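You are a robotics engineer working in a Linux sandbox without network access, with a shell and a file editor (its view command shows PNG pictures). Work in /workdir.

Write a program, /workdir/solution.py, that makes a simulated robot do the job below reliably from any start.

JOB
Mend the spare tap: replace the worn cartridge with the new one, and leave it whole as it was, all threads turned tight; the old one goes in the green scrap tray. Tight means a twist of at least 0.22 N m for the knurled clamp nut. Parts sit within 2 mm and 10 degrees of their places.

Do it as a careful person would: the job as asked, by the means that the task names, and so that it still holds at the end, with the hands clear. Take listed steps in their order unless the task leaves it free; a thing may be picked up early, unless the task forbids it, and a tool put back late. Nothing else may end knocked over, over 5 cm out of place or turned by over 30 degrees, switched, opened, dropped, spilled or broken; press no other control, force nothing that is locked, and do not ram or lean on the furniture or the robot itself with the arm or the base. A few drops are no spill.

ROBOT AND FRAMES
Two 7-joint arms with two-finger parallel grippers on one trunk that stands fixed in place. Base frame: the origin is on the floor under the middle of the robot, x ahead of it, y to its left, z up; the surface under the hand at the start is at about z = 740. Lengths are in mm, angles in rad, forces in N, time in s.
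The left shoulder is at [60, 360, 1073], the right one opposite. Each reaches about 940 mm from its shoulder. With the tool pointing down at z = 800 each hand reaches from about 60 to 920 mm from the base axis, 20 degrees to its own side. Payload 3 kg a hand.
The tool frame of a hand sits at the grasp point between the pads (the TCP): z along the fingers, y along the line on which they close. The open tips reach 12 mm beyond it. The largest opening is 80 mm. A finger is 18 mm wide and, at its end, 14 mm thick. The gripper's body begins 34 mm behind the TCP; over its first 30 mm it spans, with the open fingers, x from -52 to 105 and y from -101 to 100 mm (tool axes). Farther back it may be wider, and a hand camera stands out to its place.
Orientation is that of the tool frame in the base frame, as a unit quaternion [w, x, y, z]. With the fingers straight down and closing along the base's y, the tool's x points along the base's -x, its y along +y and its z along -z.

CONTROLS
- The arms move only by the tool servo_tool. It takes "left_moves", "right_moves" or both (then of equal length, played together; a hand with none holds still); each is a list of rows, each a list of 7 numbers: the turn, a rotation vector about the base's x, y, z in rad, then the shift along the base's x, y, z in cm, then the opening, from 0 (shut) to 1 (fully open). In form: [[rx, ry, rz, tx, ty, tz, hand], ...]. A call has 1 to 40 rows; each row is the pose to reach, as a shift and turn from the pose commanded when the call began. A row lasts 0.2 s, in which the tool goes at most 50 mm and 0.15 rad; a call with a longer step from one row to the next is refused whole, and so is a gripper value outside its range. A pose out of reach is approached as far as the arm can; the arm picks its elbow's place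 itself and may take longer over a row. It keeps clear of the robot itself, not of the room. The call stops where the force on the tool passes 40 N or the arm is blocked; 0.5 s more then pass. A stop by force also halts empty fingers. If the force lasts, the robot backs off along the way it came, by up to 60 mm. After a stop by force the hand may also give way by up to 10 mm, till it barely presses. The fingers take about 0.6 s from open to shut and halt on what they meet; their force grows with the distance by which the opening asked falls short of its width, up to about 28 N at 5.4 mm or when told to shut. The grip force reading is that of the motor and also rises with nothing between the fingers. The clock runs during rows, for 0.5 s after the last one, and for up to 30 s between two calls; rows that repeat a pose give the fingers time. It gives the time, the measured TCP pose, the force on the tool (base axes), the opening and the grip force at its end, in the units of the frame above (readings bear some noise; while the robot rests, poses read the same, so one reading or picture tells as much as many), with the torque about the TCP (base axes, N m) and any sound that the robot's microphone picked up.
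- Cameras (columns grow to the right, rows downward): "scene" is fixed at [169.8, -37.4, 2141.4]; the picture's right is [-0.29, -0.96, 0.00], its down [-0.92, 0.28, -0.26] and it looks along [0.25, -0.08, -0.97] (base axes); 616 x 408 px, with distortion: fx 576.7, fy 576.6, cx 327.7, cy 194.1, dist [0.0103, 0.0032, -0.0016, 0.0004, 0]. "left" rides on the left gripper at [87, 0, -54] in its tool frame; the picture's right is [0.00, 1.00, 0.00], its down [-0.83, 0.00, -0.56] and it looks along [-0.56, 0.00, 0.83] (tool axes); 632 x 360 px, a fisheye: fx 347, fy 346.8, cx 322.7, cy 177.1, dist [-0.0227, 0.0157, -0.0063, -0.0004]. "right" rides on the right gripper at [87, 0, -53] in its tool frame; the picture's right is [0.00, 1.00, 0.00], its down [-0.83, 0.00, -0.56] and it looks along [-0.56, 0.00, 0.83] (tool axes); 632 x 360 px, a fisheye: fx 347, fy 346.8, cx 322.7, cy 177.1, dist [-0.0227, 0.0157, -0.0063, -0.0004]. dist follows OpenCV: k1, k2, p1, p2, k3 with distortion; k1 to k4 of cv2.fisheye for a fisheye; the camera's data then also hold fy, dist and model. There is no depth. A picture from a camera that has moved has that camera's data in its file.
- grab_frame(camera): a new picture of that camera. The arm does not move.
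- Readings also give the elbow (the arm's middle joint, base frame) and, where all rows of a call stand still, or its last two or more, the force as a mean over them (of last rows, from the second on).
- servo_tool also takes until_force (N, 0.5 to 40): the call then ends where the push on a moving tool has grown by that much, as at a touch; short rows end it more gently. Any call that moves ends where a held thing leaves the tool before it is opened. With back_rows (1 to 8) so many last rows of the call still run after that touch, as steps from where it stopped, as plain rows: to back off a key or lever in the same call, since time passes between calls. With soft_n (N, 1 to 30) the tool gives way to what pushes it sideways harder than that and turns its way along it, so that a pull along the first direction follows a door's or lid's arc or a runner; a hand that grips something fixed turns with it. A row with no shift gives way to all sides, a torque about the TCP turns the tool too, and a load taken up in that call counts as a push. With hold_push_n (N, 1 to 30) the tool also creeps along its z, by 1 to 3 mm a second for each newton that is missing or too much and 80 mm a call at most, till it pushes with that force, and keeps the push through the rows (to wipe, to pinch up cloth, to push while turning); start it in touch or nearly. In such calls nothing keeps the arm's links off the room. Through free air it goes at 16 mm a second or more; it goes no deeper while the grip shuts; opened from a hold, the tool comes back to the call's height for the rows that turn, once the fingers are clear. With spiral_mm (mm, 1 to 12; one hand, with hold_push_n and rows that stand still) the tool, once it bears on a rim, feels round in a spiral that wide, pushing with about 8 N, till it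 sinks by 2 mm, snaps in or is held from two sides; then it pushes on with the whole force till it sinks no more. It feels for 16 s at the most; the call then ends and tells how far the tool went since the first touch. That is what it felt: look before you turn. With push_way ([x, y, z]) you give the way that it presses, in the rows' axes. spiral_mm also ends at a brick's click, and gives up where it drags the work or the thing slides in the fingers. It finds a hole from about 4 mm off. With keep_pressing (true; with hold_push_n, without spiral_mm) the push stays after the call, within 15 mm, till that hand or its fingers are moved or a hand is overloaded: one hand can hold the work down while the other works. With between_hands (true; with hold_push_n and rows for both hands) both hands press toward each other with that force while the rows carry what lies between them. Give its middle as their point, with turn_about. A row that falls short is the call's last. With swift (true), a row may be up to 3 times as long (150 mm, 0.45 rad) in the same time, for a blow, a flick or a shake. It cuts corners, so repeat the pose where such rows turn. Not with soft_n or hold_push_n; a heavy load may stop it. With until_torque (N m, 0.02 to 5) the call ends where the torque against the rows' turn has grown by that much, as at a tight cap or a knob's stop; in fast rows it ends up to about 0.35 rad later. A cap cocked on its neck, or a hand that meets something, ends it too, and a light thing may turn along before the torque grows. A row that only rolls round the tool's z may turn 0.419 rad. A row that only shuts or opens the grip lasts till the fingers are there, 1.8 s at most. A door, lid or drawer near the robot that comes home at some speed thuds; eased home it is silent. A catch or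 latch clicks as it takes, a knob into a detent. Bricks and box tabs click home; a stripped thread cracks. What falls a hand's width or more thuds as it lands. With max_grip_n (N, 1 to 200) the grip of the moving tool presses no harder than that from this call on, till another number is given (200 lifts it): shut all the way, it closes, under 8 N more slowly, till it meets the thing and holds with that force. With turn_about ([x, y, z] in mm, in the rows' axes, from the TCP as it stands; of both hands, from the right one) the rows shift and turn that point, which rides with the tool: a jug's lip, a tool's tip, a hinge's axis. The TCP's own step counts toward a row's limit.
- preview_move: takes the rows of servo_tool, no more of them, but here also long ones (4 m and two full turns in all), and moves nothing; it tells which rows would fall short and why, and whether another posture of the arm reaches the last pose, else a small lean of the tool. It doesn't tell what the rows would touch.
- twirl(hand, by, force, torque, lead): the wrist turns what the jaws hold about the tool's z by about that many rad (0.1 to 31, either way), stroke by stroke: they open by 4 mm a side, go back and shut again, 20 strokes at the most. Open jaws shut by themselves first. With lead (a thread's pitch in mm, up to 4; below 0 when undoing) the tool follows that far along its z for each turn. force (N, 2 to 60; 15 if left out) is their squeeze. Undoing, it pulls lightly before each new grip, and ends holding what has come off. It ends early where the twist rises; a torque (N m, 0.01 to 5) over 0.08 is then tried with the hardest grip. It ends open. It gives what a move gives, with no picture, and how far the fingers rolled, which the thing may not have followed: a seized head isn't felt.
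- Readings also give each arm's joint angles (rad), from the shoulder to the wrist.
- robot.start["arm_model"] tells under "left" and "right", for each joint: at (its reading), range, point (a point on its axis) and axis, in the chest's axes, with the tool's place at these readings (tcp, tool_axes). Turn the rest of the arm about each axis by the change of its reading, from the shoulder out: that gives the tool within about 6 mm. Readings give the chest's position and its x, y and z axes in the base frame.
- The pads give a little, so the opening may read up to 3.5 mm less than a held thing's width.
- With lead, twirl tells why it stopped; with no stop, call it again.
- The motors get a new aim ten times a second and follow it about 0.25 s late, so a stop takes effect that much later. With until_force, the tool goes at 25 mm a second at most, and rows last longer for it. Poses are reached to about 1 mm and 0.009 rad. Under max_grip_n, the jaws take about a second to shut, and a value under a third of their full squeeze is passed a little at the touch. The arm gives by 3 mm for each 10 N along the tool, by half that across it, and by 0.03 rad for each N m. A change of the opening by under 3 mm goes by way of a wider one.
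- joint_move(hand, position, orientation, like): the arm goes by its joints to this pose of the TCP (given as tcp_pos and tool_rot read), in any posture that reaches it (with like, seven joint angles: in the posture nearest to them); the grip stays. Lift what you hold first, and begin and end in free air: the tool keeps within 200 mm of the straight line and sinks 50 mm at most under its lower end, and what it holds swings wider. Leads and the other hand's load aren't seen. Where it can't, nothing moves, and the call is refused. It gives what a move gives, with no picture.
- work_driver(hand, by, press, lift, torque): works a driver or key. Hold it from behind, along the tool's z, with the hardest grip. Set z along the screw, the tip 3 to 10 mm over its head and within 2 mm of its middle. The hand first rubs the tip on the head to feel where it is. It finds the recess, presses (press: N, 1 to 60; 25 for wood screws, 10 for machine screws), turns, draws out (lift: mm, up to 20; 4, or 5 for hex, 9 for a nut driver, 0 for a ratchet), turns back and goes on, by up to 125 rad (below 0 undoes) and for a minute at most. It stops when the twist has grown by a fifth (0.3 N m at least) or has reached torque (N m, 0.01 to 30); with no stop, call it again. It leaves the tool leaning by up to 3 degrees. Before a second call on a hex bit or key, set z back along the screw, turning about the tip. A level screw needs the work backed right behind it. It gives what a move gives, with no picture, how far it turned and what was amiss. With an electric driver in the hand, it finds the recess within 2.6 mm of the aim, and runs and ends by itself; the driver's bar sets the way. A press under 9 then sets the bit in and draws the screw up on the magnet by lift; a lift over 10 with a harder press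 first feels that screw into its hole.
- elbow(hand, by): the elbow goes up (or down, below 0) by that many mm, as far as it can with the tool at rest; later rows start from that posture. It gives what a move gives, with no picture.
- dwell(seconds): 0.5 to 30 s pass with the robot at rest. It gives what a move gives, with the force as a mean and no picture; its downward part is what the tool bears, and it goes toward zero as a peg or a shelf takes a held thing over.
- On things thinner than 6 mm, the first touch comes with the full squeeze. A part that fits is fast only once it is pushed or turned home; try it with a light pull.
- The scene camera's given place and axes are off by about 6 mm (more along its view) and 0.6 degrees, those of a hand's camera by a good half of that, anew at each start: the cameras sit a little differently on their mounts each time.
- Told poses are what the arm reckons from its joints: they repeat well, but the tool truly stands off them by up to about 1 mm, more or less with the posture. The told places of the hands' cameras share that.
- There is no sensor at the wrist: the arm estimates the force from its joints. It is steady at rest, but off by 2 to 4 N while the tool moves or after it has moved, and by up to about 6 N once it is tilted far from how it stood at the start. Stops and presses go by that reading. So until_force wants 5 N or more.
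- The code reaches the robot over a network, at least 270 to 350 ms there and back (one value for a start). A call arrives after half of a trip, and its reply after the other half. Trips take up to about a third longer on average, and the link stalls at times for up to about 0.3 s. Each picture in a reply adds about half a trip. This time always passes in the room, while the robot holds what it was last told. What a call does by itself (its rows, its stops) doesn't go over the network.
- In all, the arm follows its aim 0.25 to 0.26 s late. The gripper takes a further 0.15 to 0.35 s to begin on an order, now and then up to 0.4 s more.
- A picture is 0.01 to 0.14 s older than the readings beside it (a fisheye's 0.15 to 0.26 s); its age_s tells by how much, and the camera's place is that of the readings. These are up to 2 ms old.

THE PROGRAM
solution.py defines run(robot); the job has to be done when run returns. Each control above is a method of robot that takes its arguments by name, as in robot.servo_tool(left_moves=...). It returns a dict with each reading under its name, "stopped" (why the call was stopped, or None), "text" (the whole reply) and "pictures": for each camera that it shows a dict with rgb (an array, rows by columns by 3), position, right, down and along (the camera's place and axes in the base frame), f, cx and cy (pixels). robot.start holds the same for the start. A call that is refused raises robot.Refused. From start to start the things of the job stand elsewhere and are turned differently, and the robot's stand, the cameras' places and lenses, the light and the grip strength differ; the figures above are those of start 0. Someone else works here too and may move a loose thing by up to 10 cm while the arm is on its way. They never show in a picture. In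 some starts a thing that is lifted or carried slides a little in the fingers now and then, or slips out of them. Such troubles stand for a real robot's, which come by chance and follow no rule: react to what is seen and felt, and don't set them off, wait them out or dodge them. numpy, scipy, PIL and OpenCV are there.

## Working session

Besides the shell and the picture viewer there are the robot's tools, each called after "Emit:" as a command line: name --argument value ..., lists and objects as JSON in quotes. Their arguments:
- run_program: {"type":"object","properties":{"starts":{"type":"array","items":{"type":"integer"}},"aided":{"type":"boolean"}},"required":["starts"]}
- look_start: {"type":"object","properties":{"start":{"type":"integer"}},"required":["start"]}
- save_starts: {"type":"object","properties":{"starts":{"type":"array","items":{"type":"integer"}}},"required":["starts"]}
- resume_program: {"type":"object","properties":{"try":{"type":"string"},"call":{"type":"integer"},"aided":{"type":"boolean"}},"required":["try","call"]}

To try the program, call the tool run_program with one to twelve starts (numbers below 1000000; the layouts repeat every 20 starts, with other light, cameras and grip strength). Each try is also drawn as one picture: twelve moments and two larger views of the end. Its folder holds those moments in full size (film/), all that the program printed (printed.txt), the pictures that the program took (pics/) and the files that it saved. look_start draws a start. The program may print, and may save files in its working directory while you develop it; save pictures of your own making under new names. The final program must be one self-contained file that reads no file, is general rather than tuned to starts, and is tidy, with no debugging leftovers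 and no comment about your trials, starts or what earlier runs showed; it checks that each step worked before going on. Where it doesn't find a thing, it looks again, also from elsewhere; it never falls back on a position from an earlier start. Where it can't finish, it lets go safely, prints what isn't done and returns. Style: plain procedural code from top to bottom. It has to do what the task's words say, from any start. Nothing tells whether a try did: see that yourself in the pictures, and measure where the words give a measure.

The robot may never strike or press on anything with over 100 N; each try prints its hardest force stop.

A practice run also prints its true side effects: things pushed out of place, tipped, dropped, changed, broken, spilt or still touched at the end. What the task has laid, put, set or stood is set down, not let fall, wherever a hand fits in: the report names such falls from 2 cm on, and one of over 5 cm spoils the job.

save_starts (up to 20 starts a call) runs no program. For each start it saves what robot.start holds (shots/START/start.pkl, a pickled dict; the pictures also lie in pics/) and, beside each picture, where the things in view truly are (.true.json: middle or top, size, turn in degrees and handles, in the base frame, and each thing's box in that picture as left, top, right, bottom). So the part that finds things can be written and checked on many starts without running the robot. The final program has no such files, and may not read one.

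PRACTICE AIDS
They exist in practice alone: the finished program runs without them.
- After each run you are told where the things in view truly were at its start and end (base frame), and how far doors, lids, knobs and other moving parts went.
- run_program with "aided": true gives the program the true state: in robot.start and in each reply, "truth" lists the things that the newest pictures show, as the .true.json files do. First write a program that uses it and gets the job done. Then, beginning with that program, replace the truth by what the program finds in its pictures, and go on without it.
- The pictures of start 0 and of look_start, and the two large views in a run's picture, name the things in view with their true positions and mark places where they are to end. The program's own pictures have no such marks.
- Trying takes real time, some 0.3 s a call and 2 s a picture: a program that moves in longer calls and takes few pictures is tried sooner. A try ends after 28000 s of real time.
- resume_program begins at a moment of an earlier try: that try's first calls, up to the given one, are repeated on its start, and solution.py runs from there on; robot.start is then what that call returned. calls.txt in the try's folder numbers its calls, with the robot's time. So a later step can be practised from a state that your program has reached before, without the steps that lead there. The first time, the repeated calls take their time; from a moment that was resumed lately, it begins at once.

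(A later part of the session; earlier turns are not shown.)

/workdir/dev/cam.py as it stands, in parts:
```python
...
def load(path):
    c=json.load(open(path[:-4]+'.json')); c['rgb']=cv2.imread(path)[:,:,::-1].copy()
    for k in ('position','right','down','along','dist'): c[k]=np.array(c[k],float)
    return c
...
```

View /workdir/dev/a.png

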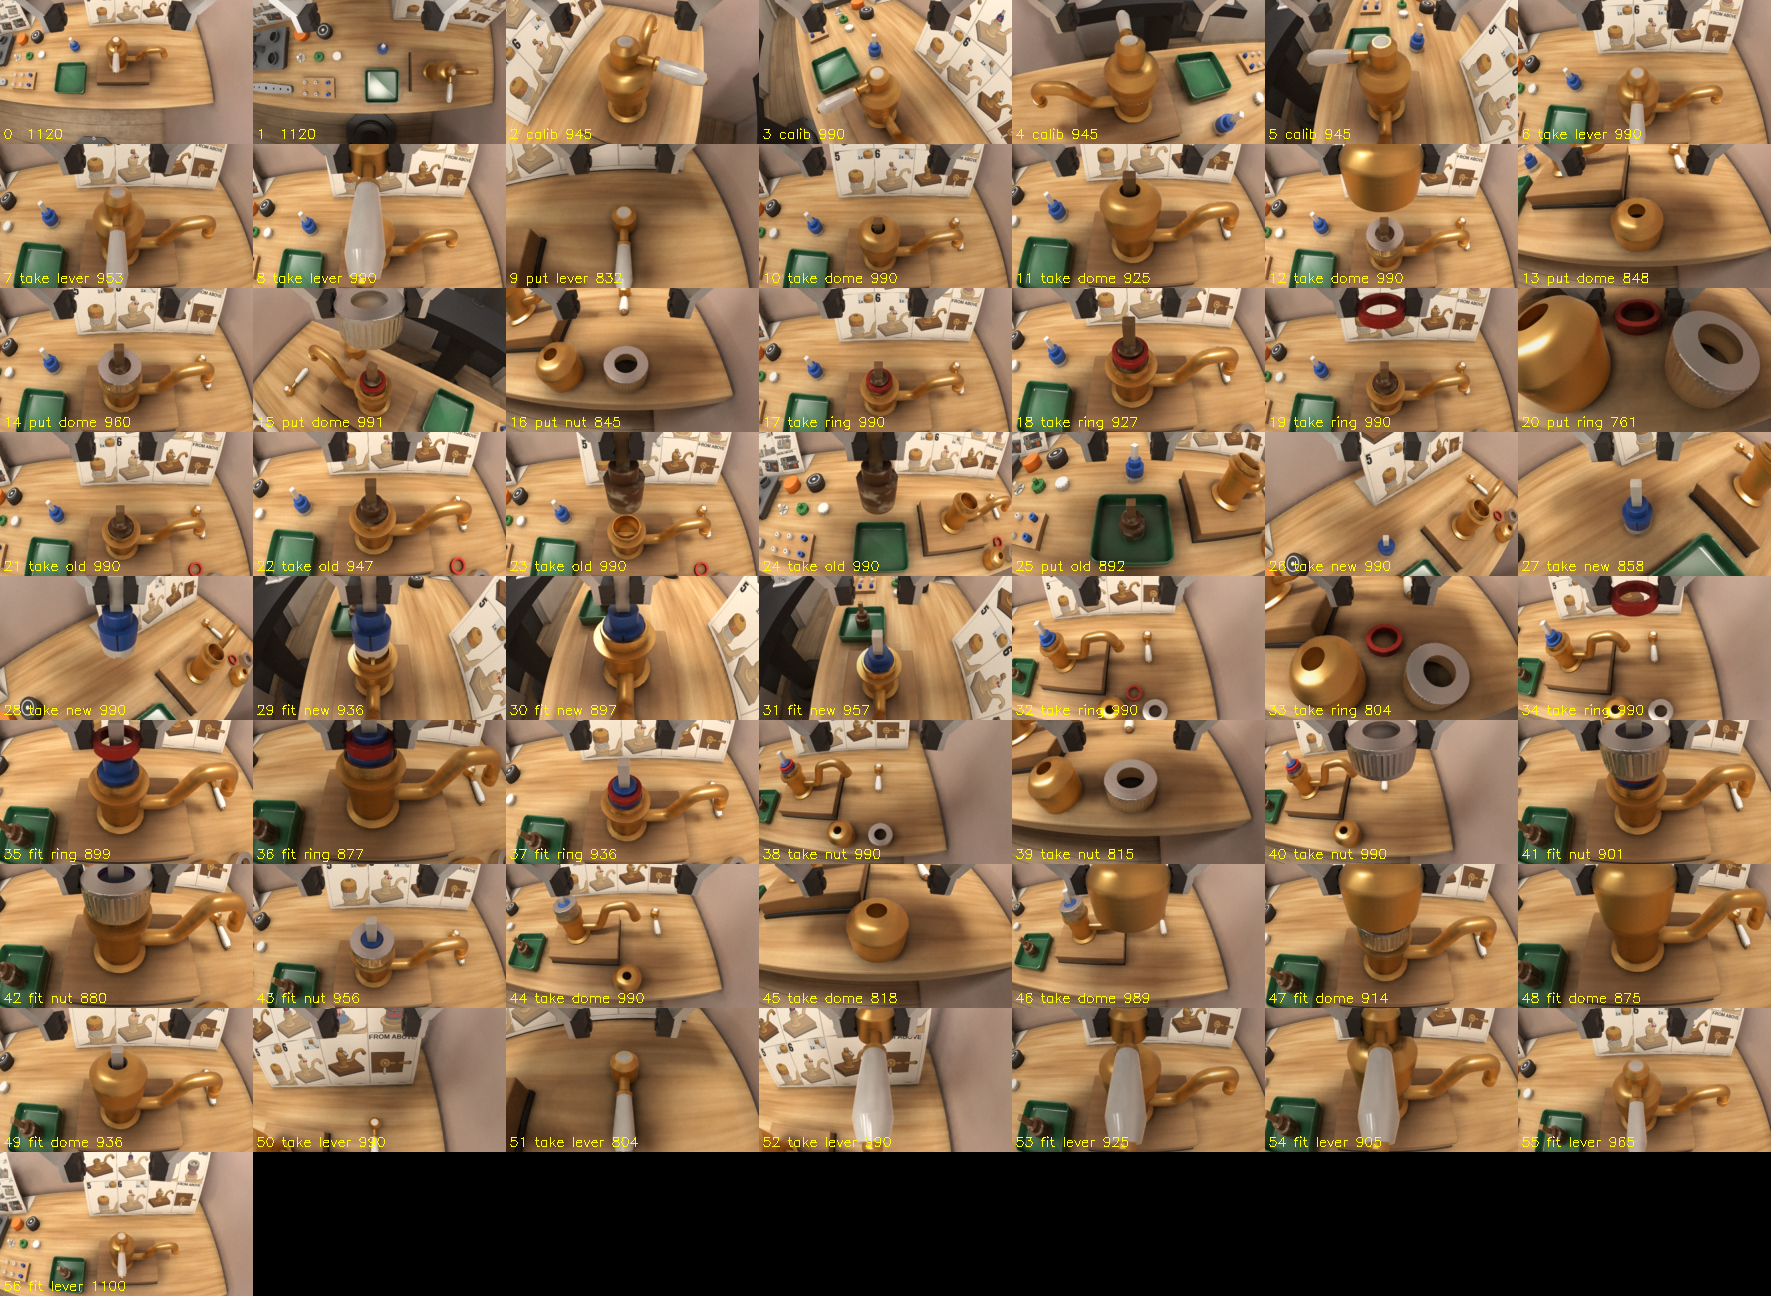

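```bash
cd /workdir; ls; ls dev runs; cat dev/lib0.py; cat dev/cam.py; cat dev/mont.py; cat dev/log.sh
```

```text
dev
pics
runs
shots
solution.py
start0
dev:
a.png
a1.py
b.png
cam.py
e1.py
e2.py
e3.py
e4.py
e5.py
e6.py
e7.py
e8.py
lib0.py
log.sh
mont.py
scenes0.png
scenes1.png

runs:
002_start0
003_start0
004_start0
005_start0
006_start0
007_start0
008_start0
009_start0
010_start1
010_start16
010_start2
010_start3
011_start0
import numpy as np, cv2
from scipy.spatial.transform import Rotation as Rot

DOWN = np.diag([-1.0, 1.0, -1.0])
S = {}

def quat2R(q):
    return Rot.from_quat([q[1], q[2], q[3], q[0]]).as_matrix()
def R2quat(R):
    q = Rot.from_matrix(R).as_quat(); return [float(q[3]), float(q[0]), float(q[1]), float(q[2])]
def ori(yaw=0.0, pitch=0.0, roll=0.0):
    """degrees. pitch>0 tips the fingers forward (away from the camera side)"""
    return Rot.from_euler('z', yaw, degrees=True).as_matrix() @ Rot.from_euler('x', roll, degrees=True).as_matrix() @ Rot.from_euler('y', -pitch, degrees=True).as_matrix() @ DOWN
def init(robot):
    S['robot'] = robot; S['last'] = robot.start
    for h in ('left', 'right'):
        S[h] = dict(p=np.array(robot.start[h + '_tcp_pos'], float), R=quat2R(robot.start[h + '_tool_rot']), g=min(1.0, robot.start[h + '_grip_width'] / 80))
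def sync(h, r=None):
    r = r or S['last']
    S[h]['p'] = np.array(r[h + '_tcp_pos'], float); S[h]['R'] = quat2R(r[h + '_tool_rot'])
def show(tag, r, h='right'):
    R = quat2R(r[h + '_tool_rot'])
    e = Rot.from_matrix(R @ DOWN.T).as_euler('ZXY', degrees=True)
    print('%-14s t=%.1f p=%s ypr=%s F=%s T=%s w=%.1f gf=%.1f q7=%.2f el=%d stop=%s' % (tag, r['clock'], np.round(r[h + '_tcp_pos'], 1), np.round(e, 1), r[h + '_force'], r[h + '_torque'], r[h + '_grip_width'], r[h + '_grasp_force'], r[h + '_joint angles'][6], r[h + '_elbow'][1], r['stopped']), r.get('sound', ''))
def go(h, p=None, R=None, g=None, step=40.0, astep=0.14, hold=1, tag='go', **kw):
    s = S[h]
    p = s['p'] if p is None else np.array(p, float); R = s['R'] if R is None else R
    g = s['g'] if g is None else g
    while True:
        d = p - s['p']; rv = Rot.from_matrix(R @ s['R'].T).as_rotvec()
        n = max(1, int(np.ceil(max(np.linalg.norm(d) / step, np.linalg.norm(rv) / astep))))
        m = min(n, 40 - hold)
        rows = [[*map(float, rv * (i + 1) / n), *map(float, d * (i + 1) / n / 10), float(g)] for i in range(m)]
        if m == n: rows += [rows[-1]] * hold
        r = S['robot'].servo_tool(**{h + '_moves': rows}, **kw); S['last'] = r
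        s['g'] = g
        s['p'] = s['p'] + d * m / n; s['R'] = Rot.from_rotvec(rv * m / n).as_matrix() @ s['R']
        if r['stopped']:
            sync(h, r); break
        if m == n: break
    show(tag, r, h)
    return r
def cam_pose(h, c, R):
    """TCP position that puts the camera at c"""
    return np.array(c, float) - R @ np.array([87, 0, -54.0])
def look_at(h, target, dist, yaw=0, pitch=0, **kw):
    R = ori(yaw, pitch)
    c = np.array(target, float) - dist * (R @ np.array([-0.56, 0, 0.83]))
    return go(h, cam_pose(h, c, R), R, **kw)
def snap(h):
    r = S['robot'].grab_frame(camera=h)
    return r
def truth(r, names=('tap','cartridge','ring','nut','dome','tray')):
    for t in r.get('truth', []):
        if any(n in t['name'] for n in names) and 'leaflet' not in t['name'] and 'hub' not in t['name']:
            print('   ', {k: v for k, v in t.items() if k != 'box'})
def snapt(h='right'):
    r = snap(h); truth(r); return r
def grip(h, g, tag='grip', **kw):
    return go(h, g=g, hold=2, tag=tag, **kw)
from scipy.optimize import least_squares
def fk(q):
    m = S['robot'].start['arm_model']['right']; r = S['robot'].start
    R = np.eye(3); t = np.zeros(3); el = None
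    for i in range(7):
        a = np.array(m['axis'][i]); p = np.array(m['point'][i])
        if i == 3: el = R @ p + t
        Q = Rot.from_rotvec(a / np.linalg.norm(a) * (q[i] - m['at'][i])).as_matrix()
        t = R @ (p - Q @ p) + t; R = R @ Q
    C = np.array(r['chest axes']).T; c = np.array(r['chest position'])
    return C @ (R @ m['tcp'] + t) + c, C @ R @ np.array(m['tool_axes']).T, C @ el + c
def posture(p, R, ey):
    q0 = np.array(S['last']['right_joint angles'])
    def res(q):
        a, B, e = fk(q)
        return np.r_[a - p, 300 * Rot.from_matrix(B @ R.T).as_rotvec(), 0.3 * (e[1] - ey), 0.3 * (q - q0)]
    return least_squares(res, q0).x
def tuck(ey=-290, tol=30):
    s = S['right']
    if abs(S['last']['right_elbow'][1] - ey) < tol: return
    q = posture(s['p'], s['R'], ey)
    print('tuck from', S['last']['right_elbow'], S['last']['right_joint angles'], 'to', np.round(q, 2))
    r = S['robot'].joint_move(hand='right', position=[float(a) for a in s['p']], orientation=R2quat(s['R']), like=[float(a) for a in q])
    S['last'] = r; show('tuck', r); print('   ', r['right_joint angles'])
import numpy as np, cv2, json
def load(path):
    c=json.load(open(path[:-4]+'.json')); c['rgb']=cv2.imread(path)[:,:,::-1].copy()
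    for k in ('position','right','down','along','dist'): c[k]=np.array(c[k],float)
    return c
def project(c,P):
    P=np.asarray(P,float); d=P-c['position']
    x,y,z=d@c['right'],d@c['down'],d@c['along']; k=c['dist']
    if c['model']=='fisheye':
        r=np.hypot(x,y)+1e-9; t=np.arctan2(r,z); t2=t*t
        s=t*(1+t2*(k[0]+t2*(k[1]+t2*(k[2]+t2*k[3]))))/r; u,v=x*s,y*s
        bad=t>1.25
    else:
        bad=z<1; z=np.maximum(z,1); a,b=x/z,y/z; r2=a*a+b*b; m=1+r2*(k[0]+r2*(k[1]+r2*k[4]))
        u=a*m+2*k[2]*a*b+k[3]*(r2+2*a*a); v=b*m+k[2]*(r2+2*b*b)+2*k[3]*a*b; bad|=r2>1
    uv=np.stack([c['f']*u+c['cx'],c['fy']*v+c['cy']],-1); uv[bad]=-1e4
    return uv
def ortho(c,z,x0,x1,y0,y1,res=1.0):
    X,Y=np.meshgrid(np.arange(x1,x0,-res),np.arange(y1,y0,-res),indexing='ij')
    uv=project(c,np.stack([X,Y,np.full_like(X,z,dtype=float)],-1)).astype(np.float32)
    return cv2.remap(c['rgb'],uv[...,0],uv[...,1],cv2.INTER_CUBIC)
import sys,cv2,glob,numpy as np,os
# usage: mont.py run [idx list|all] [scale] [cols]
run=sorted(glob.glob('/workdir/runs/'+sys.argv[1]+'*'))[-1]
f=[a for a in sorted(glob.glob(run+'/pics/*.png')) if not os.path.basename(a).startswith('000')]
if len(sys.argv)>2 and sys.argv[2]!='all':
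    f=eval('f['+sys.argv[2]+']') if ':' in sys.argv[2] else [f[int(i)] for i in sys.argv[2].split(',')]
sc=float(sys.argv[3]) if len(sys.argv)>3 else 1.0
cols=int(sys.argv[4]) if len(sys.argv)>4 else 2
crop=eval(sys.argv[5]) if len(sys.argv)>5 else None
ims=[]
for a in f:
    im=cv2.imread(a)
    if 'scene' in a: im=cv2.resize(im,(632,360))
    else: im=im[::-1,::-1]
    if crop: im=im[crop[1]:crop[3],crop[0]:crop[2]]
    im=cv2.resize(im,None,fx=sc,fy=sc,interpolation=cv2.INTER_CUBIC if sc>1 else cv2.INTER_AREA)
    cv2.putText(im,os.path.basename(a)[:-4],(3,15),0,0.5,(0,255,255),1); ims.append(im)
while len(ims)%cols: ims.append(ims[0]*0)
cv2.imwrite('/workdir/dev/a.png',np.vstack([np.hstack(ims[i:i+cols]) for i in range(0,len(ims),cols)]))
print(len(f),'pictures')
#!/bin/bash
grep -v "^left\|^chest\|^right\|^0\]\]\|^stops so\|^hardest" $1/printed.txt | sed 's/ T=\[[^]]*\]//; s/stop=None//; s/the force on the tool changed.*/TOUCH/; s/; the commanded.*//; s/ (right hand)//; s/  */ /g' | cut -c1-170
```

```bash
cd /workdir; cat dev/a1.py
```

```text
import json
NAMES=dict(lever='spare tap lever',dome='brass dome',nut='knurled clamp nut',ring='thrust ring',old='worn cartridge',new='new cartridge',tray='green scrap tray',body='spare tap body')
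KN={}
def upd(r):
    for t in r.get('truth',[]):
        for k,n in NAMES.items():
            if t['name']==n and 'centre' in t: KN[k]=t
def st(k):
    t=KN[k]; return '%s %s yaw %d tilt %d'%(k,t['centre'],t['yaw'],t['tilt'])
_go=go
HELD=[None]
def go(*a,**k):
    r=_go(*a,**k); upd(r)
    if HELD[0] and HELD[0] in KN:
        t=KN[HELD[0]]; R=quat2R(r['right_tool_rot'])
        print('      inhand',HELD[0],np.round(R.T@(np.array(t['centre'])-r['right_tcp_pos']),1),'yaw',t['yaw'],'tilt',t['tilt'])
    return r
def see():
    import pickle
    r=snap('right'); upd(r); L=S['last']; N.append(dict(tag=TAG[0],held=HELD[0],truth=dict(KN),tcp=L['right_tcp_pos'],rot=L['right_tool_rot'],width=L['right_grip_width'],pic=r['pictures']['right']))
    return r
N=[];TAG=['']
h='right'
def xy(k):
    t=KN[k]; p=np.array(t['centre'][:2]+[0.0])
    if k=='lever':
        a=np.radians(t['yaw']+90); p=p+33.5*np.array([np.cos(a),np.sin(a),0])
    return p
def take(k,z,g,yaw=0):
    TAG[0]='take '+k
    p=xy(k)
    go(h,[*S[h]['p'][:2],990]); go(h,p+[0,0,990],ori(yaw),g=g); tuck(); see(); print(st(k))
    if np.linalg.norm(xy(k)-p)>3: print('MOVED',k,p,xy(k))
    p=xy(k)
    go(h,p+[0,0,z+50]); see()
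    if np.linalg.norm(xy(k)-p)>3: print('MOVED2',k,p,xy(k))
    p=xy(k)
    go(h,p+[0,0,z],step=15); r=grip(h,0); HELD[0]=k
    return r
def lift():
    go(h,S[h]['p']+[0,0,30],step=6); go(h,[*S[h]['p'][:2],990],step=35); see()
def put(k,p,z,g,yaw=0):
    TAG[0]='put '+k
    go(h,[p[0],p[1],990],ori(yaw),step=35); tuck(); go(h,[p[0],p[1],z+8],step=35)
    go(h,[p[0],p[1],z-6],step=1.5,until_force=5); HELD[0]=None
    grip(h,g); go(h,[p[0],p[1],z+80]); see(); print(st(k))
def fit(k,T,z,g,yaw=0,top=990,rel=True):
    TAG[0]='fit '+k
    go(h,T+[0,0,top],ori(yaw),step=35); tuck()
    d=T-xy(k); print('corr',d)
    if np.linalg.norm(d)<1.5: d*=0
    assert np.linalg.norm(d)<15
    go(h,T+d+[0,0,z+{'new':40,'ring':22,'nut':20,'dome':40,'lever':22}[k]],step=15); see()
    r=go(h,T+d+[0,0,z-5],step=2,until_force=6); print(st(k))
    if r['right_tcp_pos'][2]>z+2:
        r=S['robot'].servo_tool(right_moves=[[0,0,0,0,0,0,0]]*5,hold_push_n=8,spiral_mm=4); S['last']=r; upd(r); sync(h); show('spiral',r); print(r['text'][-400:]); print(st(k))
    see()
    if rel:
        HELD[0]=None; grip(h,g); go(h,S[h]['p']+[0,0,60],step=20); see(); print(st(k))
def tw(**k):
    r=S['robot'].twirl(hand=h,**k); S['last']=r; upd(r); sync(h); show('twirl',r); print(r['text'].split('chest axes')[-1][50:]); print(st('nut')); return r
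def turn_to(yaw):
    q=S['last']['right_joint angles'][6]
    if q<-1.5: go(h,R=ori(160)); go(h,R=ori(80))
    go(h,R=ori(yaw))
def run(robot):
    import pickle
    try: job(robot)
    finally: pickle.dump(N,open('data.pkl','wb'))
def job(robot):
    init(robot); upd(robot.start)
    go('left',[400,450,1147])
    go(h,[450,-250,1120],ori(0,-15)); tuck(); see()
    go(h,[600,-50,1120],ori(0,-34)); see()
    T=xy('dome')
    TAG[0]='calib'
    go(h,T+[0,0,990],ori(0)); tuck()
    for yaw,z in ((-70,945),(60,990),(170,945),(90,945)):
        go(h,T+[0,0,z],ori(yaw),astep=0.4 if z==S[h]['p'][2] else 0.14); see()
    go(h,T+[0,0,990],ori(0))
    take('lever',903,0.6); lift(); put('lever',T+[90,-200,0],753,0.6)
    take('dome',875,1); lift(); put('dome',T+[-105,-120,0],768,1)
    go(h,[*S[h]['p'][:2],990]); go(h,T+[0,0,960],g=0.8); tuck(-260,10); see(); go(h,T+[0,0,875.5],step=20)
    for i in range(4):
        r=tw(by=-25,force=28,lead=-1.5)
        if r['stopped']: break
    S[h]['g']=0; HELD[0]='nut'; lift(); turn_to(0); put('nut',T+[-105,-205,0],765,0.85)
    take('ring',877,0.6); lift(); put('ring',T+[-62,-162,0],754,0.55)
    take('old',897,0.4); lift(); p=xy('tray'); go(h,p+[0,0,990]); see()
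    if np.linalg.norm(xy('tray')-p)>3: print('MOVED tray',p,xy('tray'))
    put('old',xy('tray'),812,0.4)
    y=(KN['new']['yaw']+90+45)%90-45; fin=0 if abs((KN['new']['yaw']+90-y+45)%180-45)<1 else 90
    take('new',808,0.4,y); lift(); fit('new',T,897,0.4,fin)
    take('ring',754,0.55); lift(); fit('ring',T,877,0.6)
    take('nut',765,0.85); lift(); fit('nut',T,881,0.85,rel=False); HELD[0]=None
    for i in range(4):
        r=tw(by=25,force=20,lead=1.5,torque=0.35)
        if r['stopped']: break
    S[h]['g']=0.9; go(h,S[h]['p']+[0,0,80]); turn_to(0); see(); print(st('nut'))
    take('dome',768,1); lift(); fit('dome',T,875,1)
    take('lever',753.4,0.6); lift(); fit('lever',T,903,0.6)
    go(h,T+[-50,0,1100]); see()
    for k in KN: print(st(k))
```

View /workdir/start0/pics/000_scene.png

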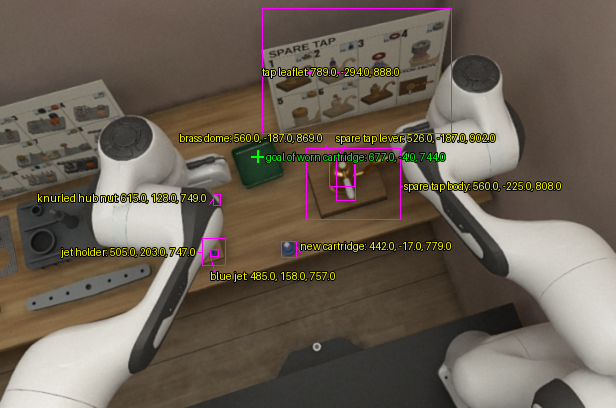

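```bash
cd /workdir; python3 dev/mont.py 010_start2 0:12 1 3; python3 -c "
import pickle
N=pickle.load(open('runs/010_start2/data.pkl','rb'))
for i,n in enumerate(N): print(i,n['tag'],n['held'],n['tcp'],n['width'])
print(N[0]['truth']); print({k:v for k,v in N[0]['pic'].items() if k!='rgb'})
"
```

```text
12 pictures
0  None [449.9, -250.5, 1120.4] 80.2
1  None [599.8, -50.2, 1119.7] 80.2
2 calib None [560.2, -236.9, 945.3] 80.2
3 calib None [560.0, -236.7, 989.8] 80.2
4 calib None [560.0, -237.3, 944.7] 80.2
5 calib None [559.8, -237.5, 945.2] 80.2
6 take lever None [559.6, -236.4, 989.9] 47.9
7 take lever None [559.1, -237.1, 953.2] 47.9
8 take lever lever [559.4, -236.6, 989.7] 25.5
9 put lever None [650.0, -437.3, 832.2] 48.3
10 take dome None [559.8, -237.1, 990.2] 80.2
11 take dome None [559.7, -237.1, 924.9] 80.2
12 take dome dome [559.7, -237.3, 989.6] 56.6
13 put dome None [455.0, -356.9, 847.7] 79.8
14 put dome None [559.5, -236.8, 960.0] 63.8
15 put dome nut [559.1, -236.6, 990.8] 49.0
16 put nut None [455.1, -441.2, 845.1] 68.0
17 take ring None [560.2, -237.3, 990.0] 48.3
18 take ring None [560.2, -237.2, 926.6] 48.3
19 take ring ring [560.1, -237.3, 989.9] 33.1
20 put ring None [498.7, -398.9, 760.6] 44.1
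21 take old None [559.8, -236.3, 990.3] 32.3
22 take old None [560.1, -237.1, 946.8] 32.3
23 take old old [559.8, -237.2, 989.8] 9.5
24 take old old [515.0, -71.8, 989.6] 9.5
25 put old None [514.9, -72.4, 891.9] 31.5
26 take new None [635.0, -74.7, 990.0] 31.5
27 take new None [635.1, -75.2, 858.1] 31.5
28 take new new [634.5, -75.3, 990.1] 9.5
29 fit new new [560.0, -237.1, 936.4] 9.5
30 fit new new [560.2, -236.8, 896.9] 9.5
31 fit new None [560.1, -237.2, 957.0] 31.5
32 take ring None [499.4, -401.4, 990.2] 43.7
33 take ring None [499.1, -401.0, 804.1] 43.7
34 take ring ring [498.7, -400.1, 990.3] 33.1
35 fit ring ring [559.9, -237.1, 899.1] 33.1
36 fit ring ring [560.3, -237.2, 876.8] 33.1
37 fit ring None [560.1, -237.5, 936.4] 48.3
38 take nut None [454.9, -442.4, 990.5] 68.0
39 take nut None [455.1, -442.2, 815.1] 68.0
40 take nut nut [454.8, -441.8, 989.6] 49.0
41 fit nut nut [560.2, -237.2, 900.7] 49.0
42 fit nut nut [560.1, -237.2, 879.8] 49.0
43 fit nut None [559.6, -237.0, 956.0] 71.8
44 take dome None [455.3, -357.1, 989.7] 80.2
45 take dome None [455.6, -357.0, 818.1] 80.2
46 take dome dome [454.6, -356.7, 989.3] 56.6
47 fit dome dome [559.3, -236.8, 914.4] 56.6
48 fit dome dome [560.0, -236.8, 875.2] 56.6
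49 fit dome None [559.6, -237.5, 935.5] 79.8
50 take lever None [650.4, -436.6, 990.2] 47.9
51 take lever None [649.9, -436.5, 803.7] 47.9
52 take lever lever [650.2, -436.3, 990.4] 25.1
53 fit lever lever [559.9, -237.0, 925.0] 25.1
54 fit lever lever [559.9, -237.4, 905.2] 25.1
55 fit lever None [559.7, -237.6, 965.2] 47.9
56 fit lever None [509.9, -236.4, 1100.1] 47.9
{'new': {'name': 'new cartridge', 'centre': [635.0, -75.0, 779.0], 'size': [35.0, 35.0, 78.0], 'yaw': -35.0, 'tilt': 0, 'foot_top_z': [740.0, 818.0]}, 'lever': {'name': 'spare tap lever', 'centre': [526.0, -237.0, 902.0], 'size': [26.0, 93.0, 24.0], 'yaw': -90.0, 'tilt': 3, 'foot_top_z': [887.0, 916.0]}, 'dome': {'name': 'brass dome', 'centre': [560.0, -237.0, 869.0], 'size': [57.0, 57.0, 43.0], 'yaw': -90.0, 'tilt': 0, 'foot_top_z': [847.0, 890.0]}, 'body': {'name': 'spare tap body', 'centre': [560.0, -275.0, 808.0], 'size': [220.0, 134.0, 137.0], 'yaw': -90.0, 'tilt': 0, 'foot_top_z': [740.0, 877.0]}, 'tray': {'name': 'green scrap tray', 'centre': [515.0, -72.0, 754.0], 'size': [110.0, 110.0, 28.0], 'yaw': -90.0, 'tilt': 0, 'foot_top_z': [740.0, 768.0]}}
{'position': array([ 380.1, -250.8, 1193.8]), 'right': array([0.0033, 1.    , 0.0041]), 'down': array([ 0.9444, -0.0045,  0.3288]), 'along': array([ 0.3288,  0.0028, -0.9444]), 'f': 347.0, 'cx': 322.7, 'cy': 177.1, 'fy': 346.8, 'dist': array([-0.0227,  0.0157, -0.0063, -0.0004]), 'model': 'fisheye', 'age_s': 0.215}
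```

View /workdir/dev/a.png

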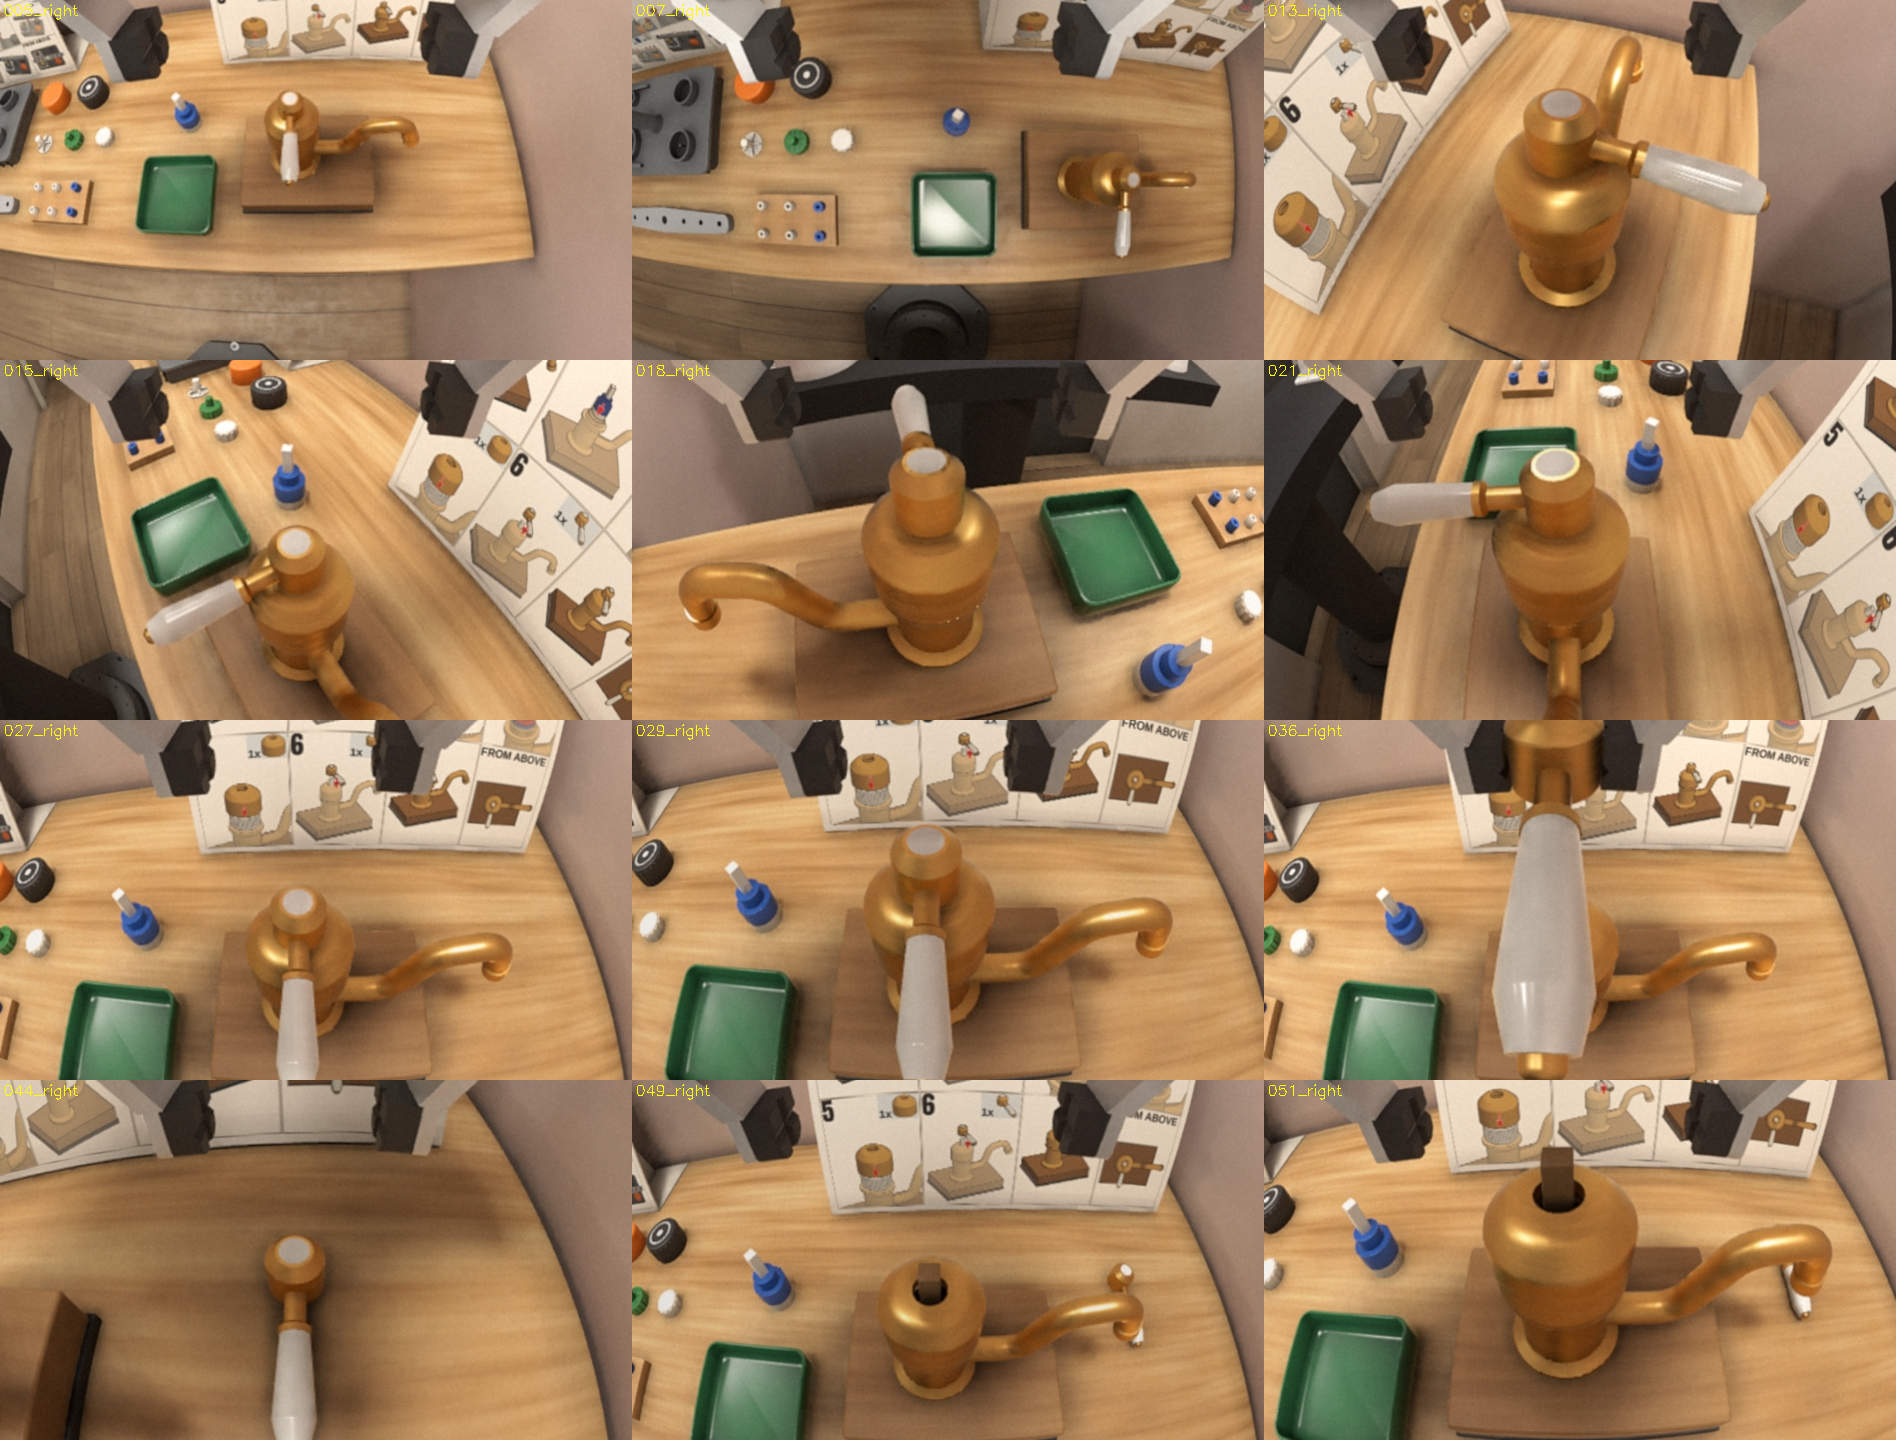

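```bash
cd /workdir; python3 dev/mont.py 010_start2 12,13,14,15,16,18,19,20,22,23,25,27,28,29,31,33,35,37,39,41,43,45,47,53 0.75 4
```

```text
24 pictures
```

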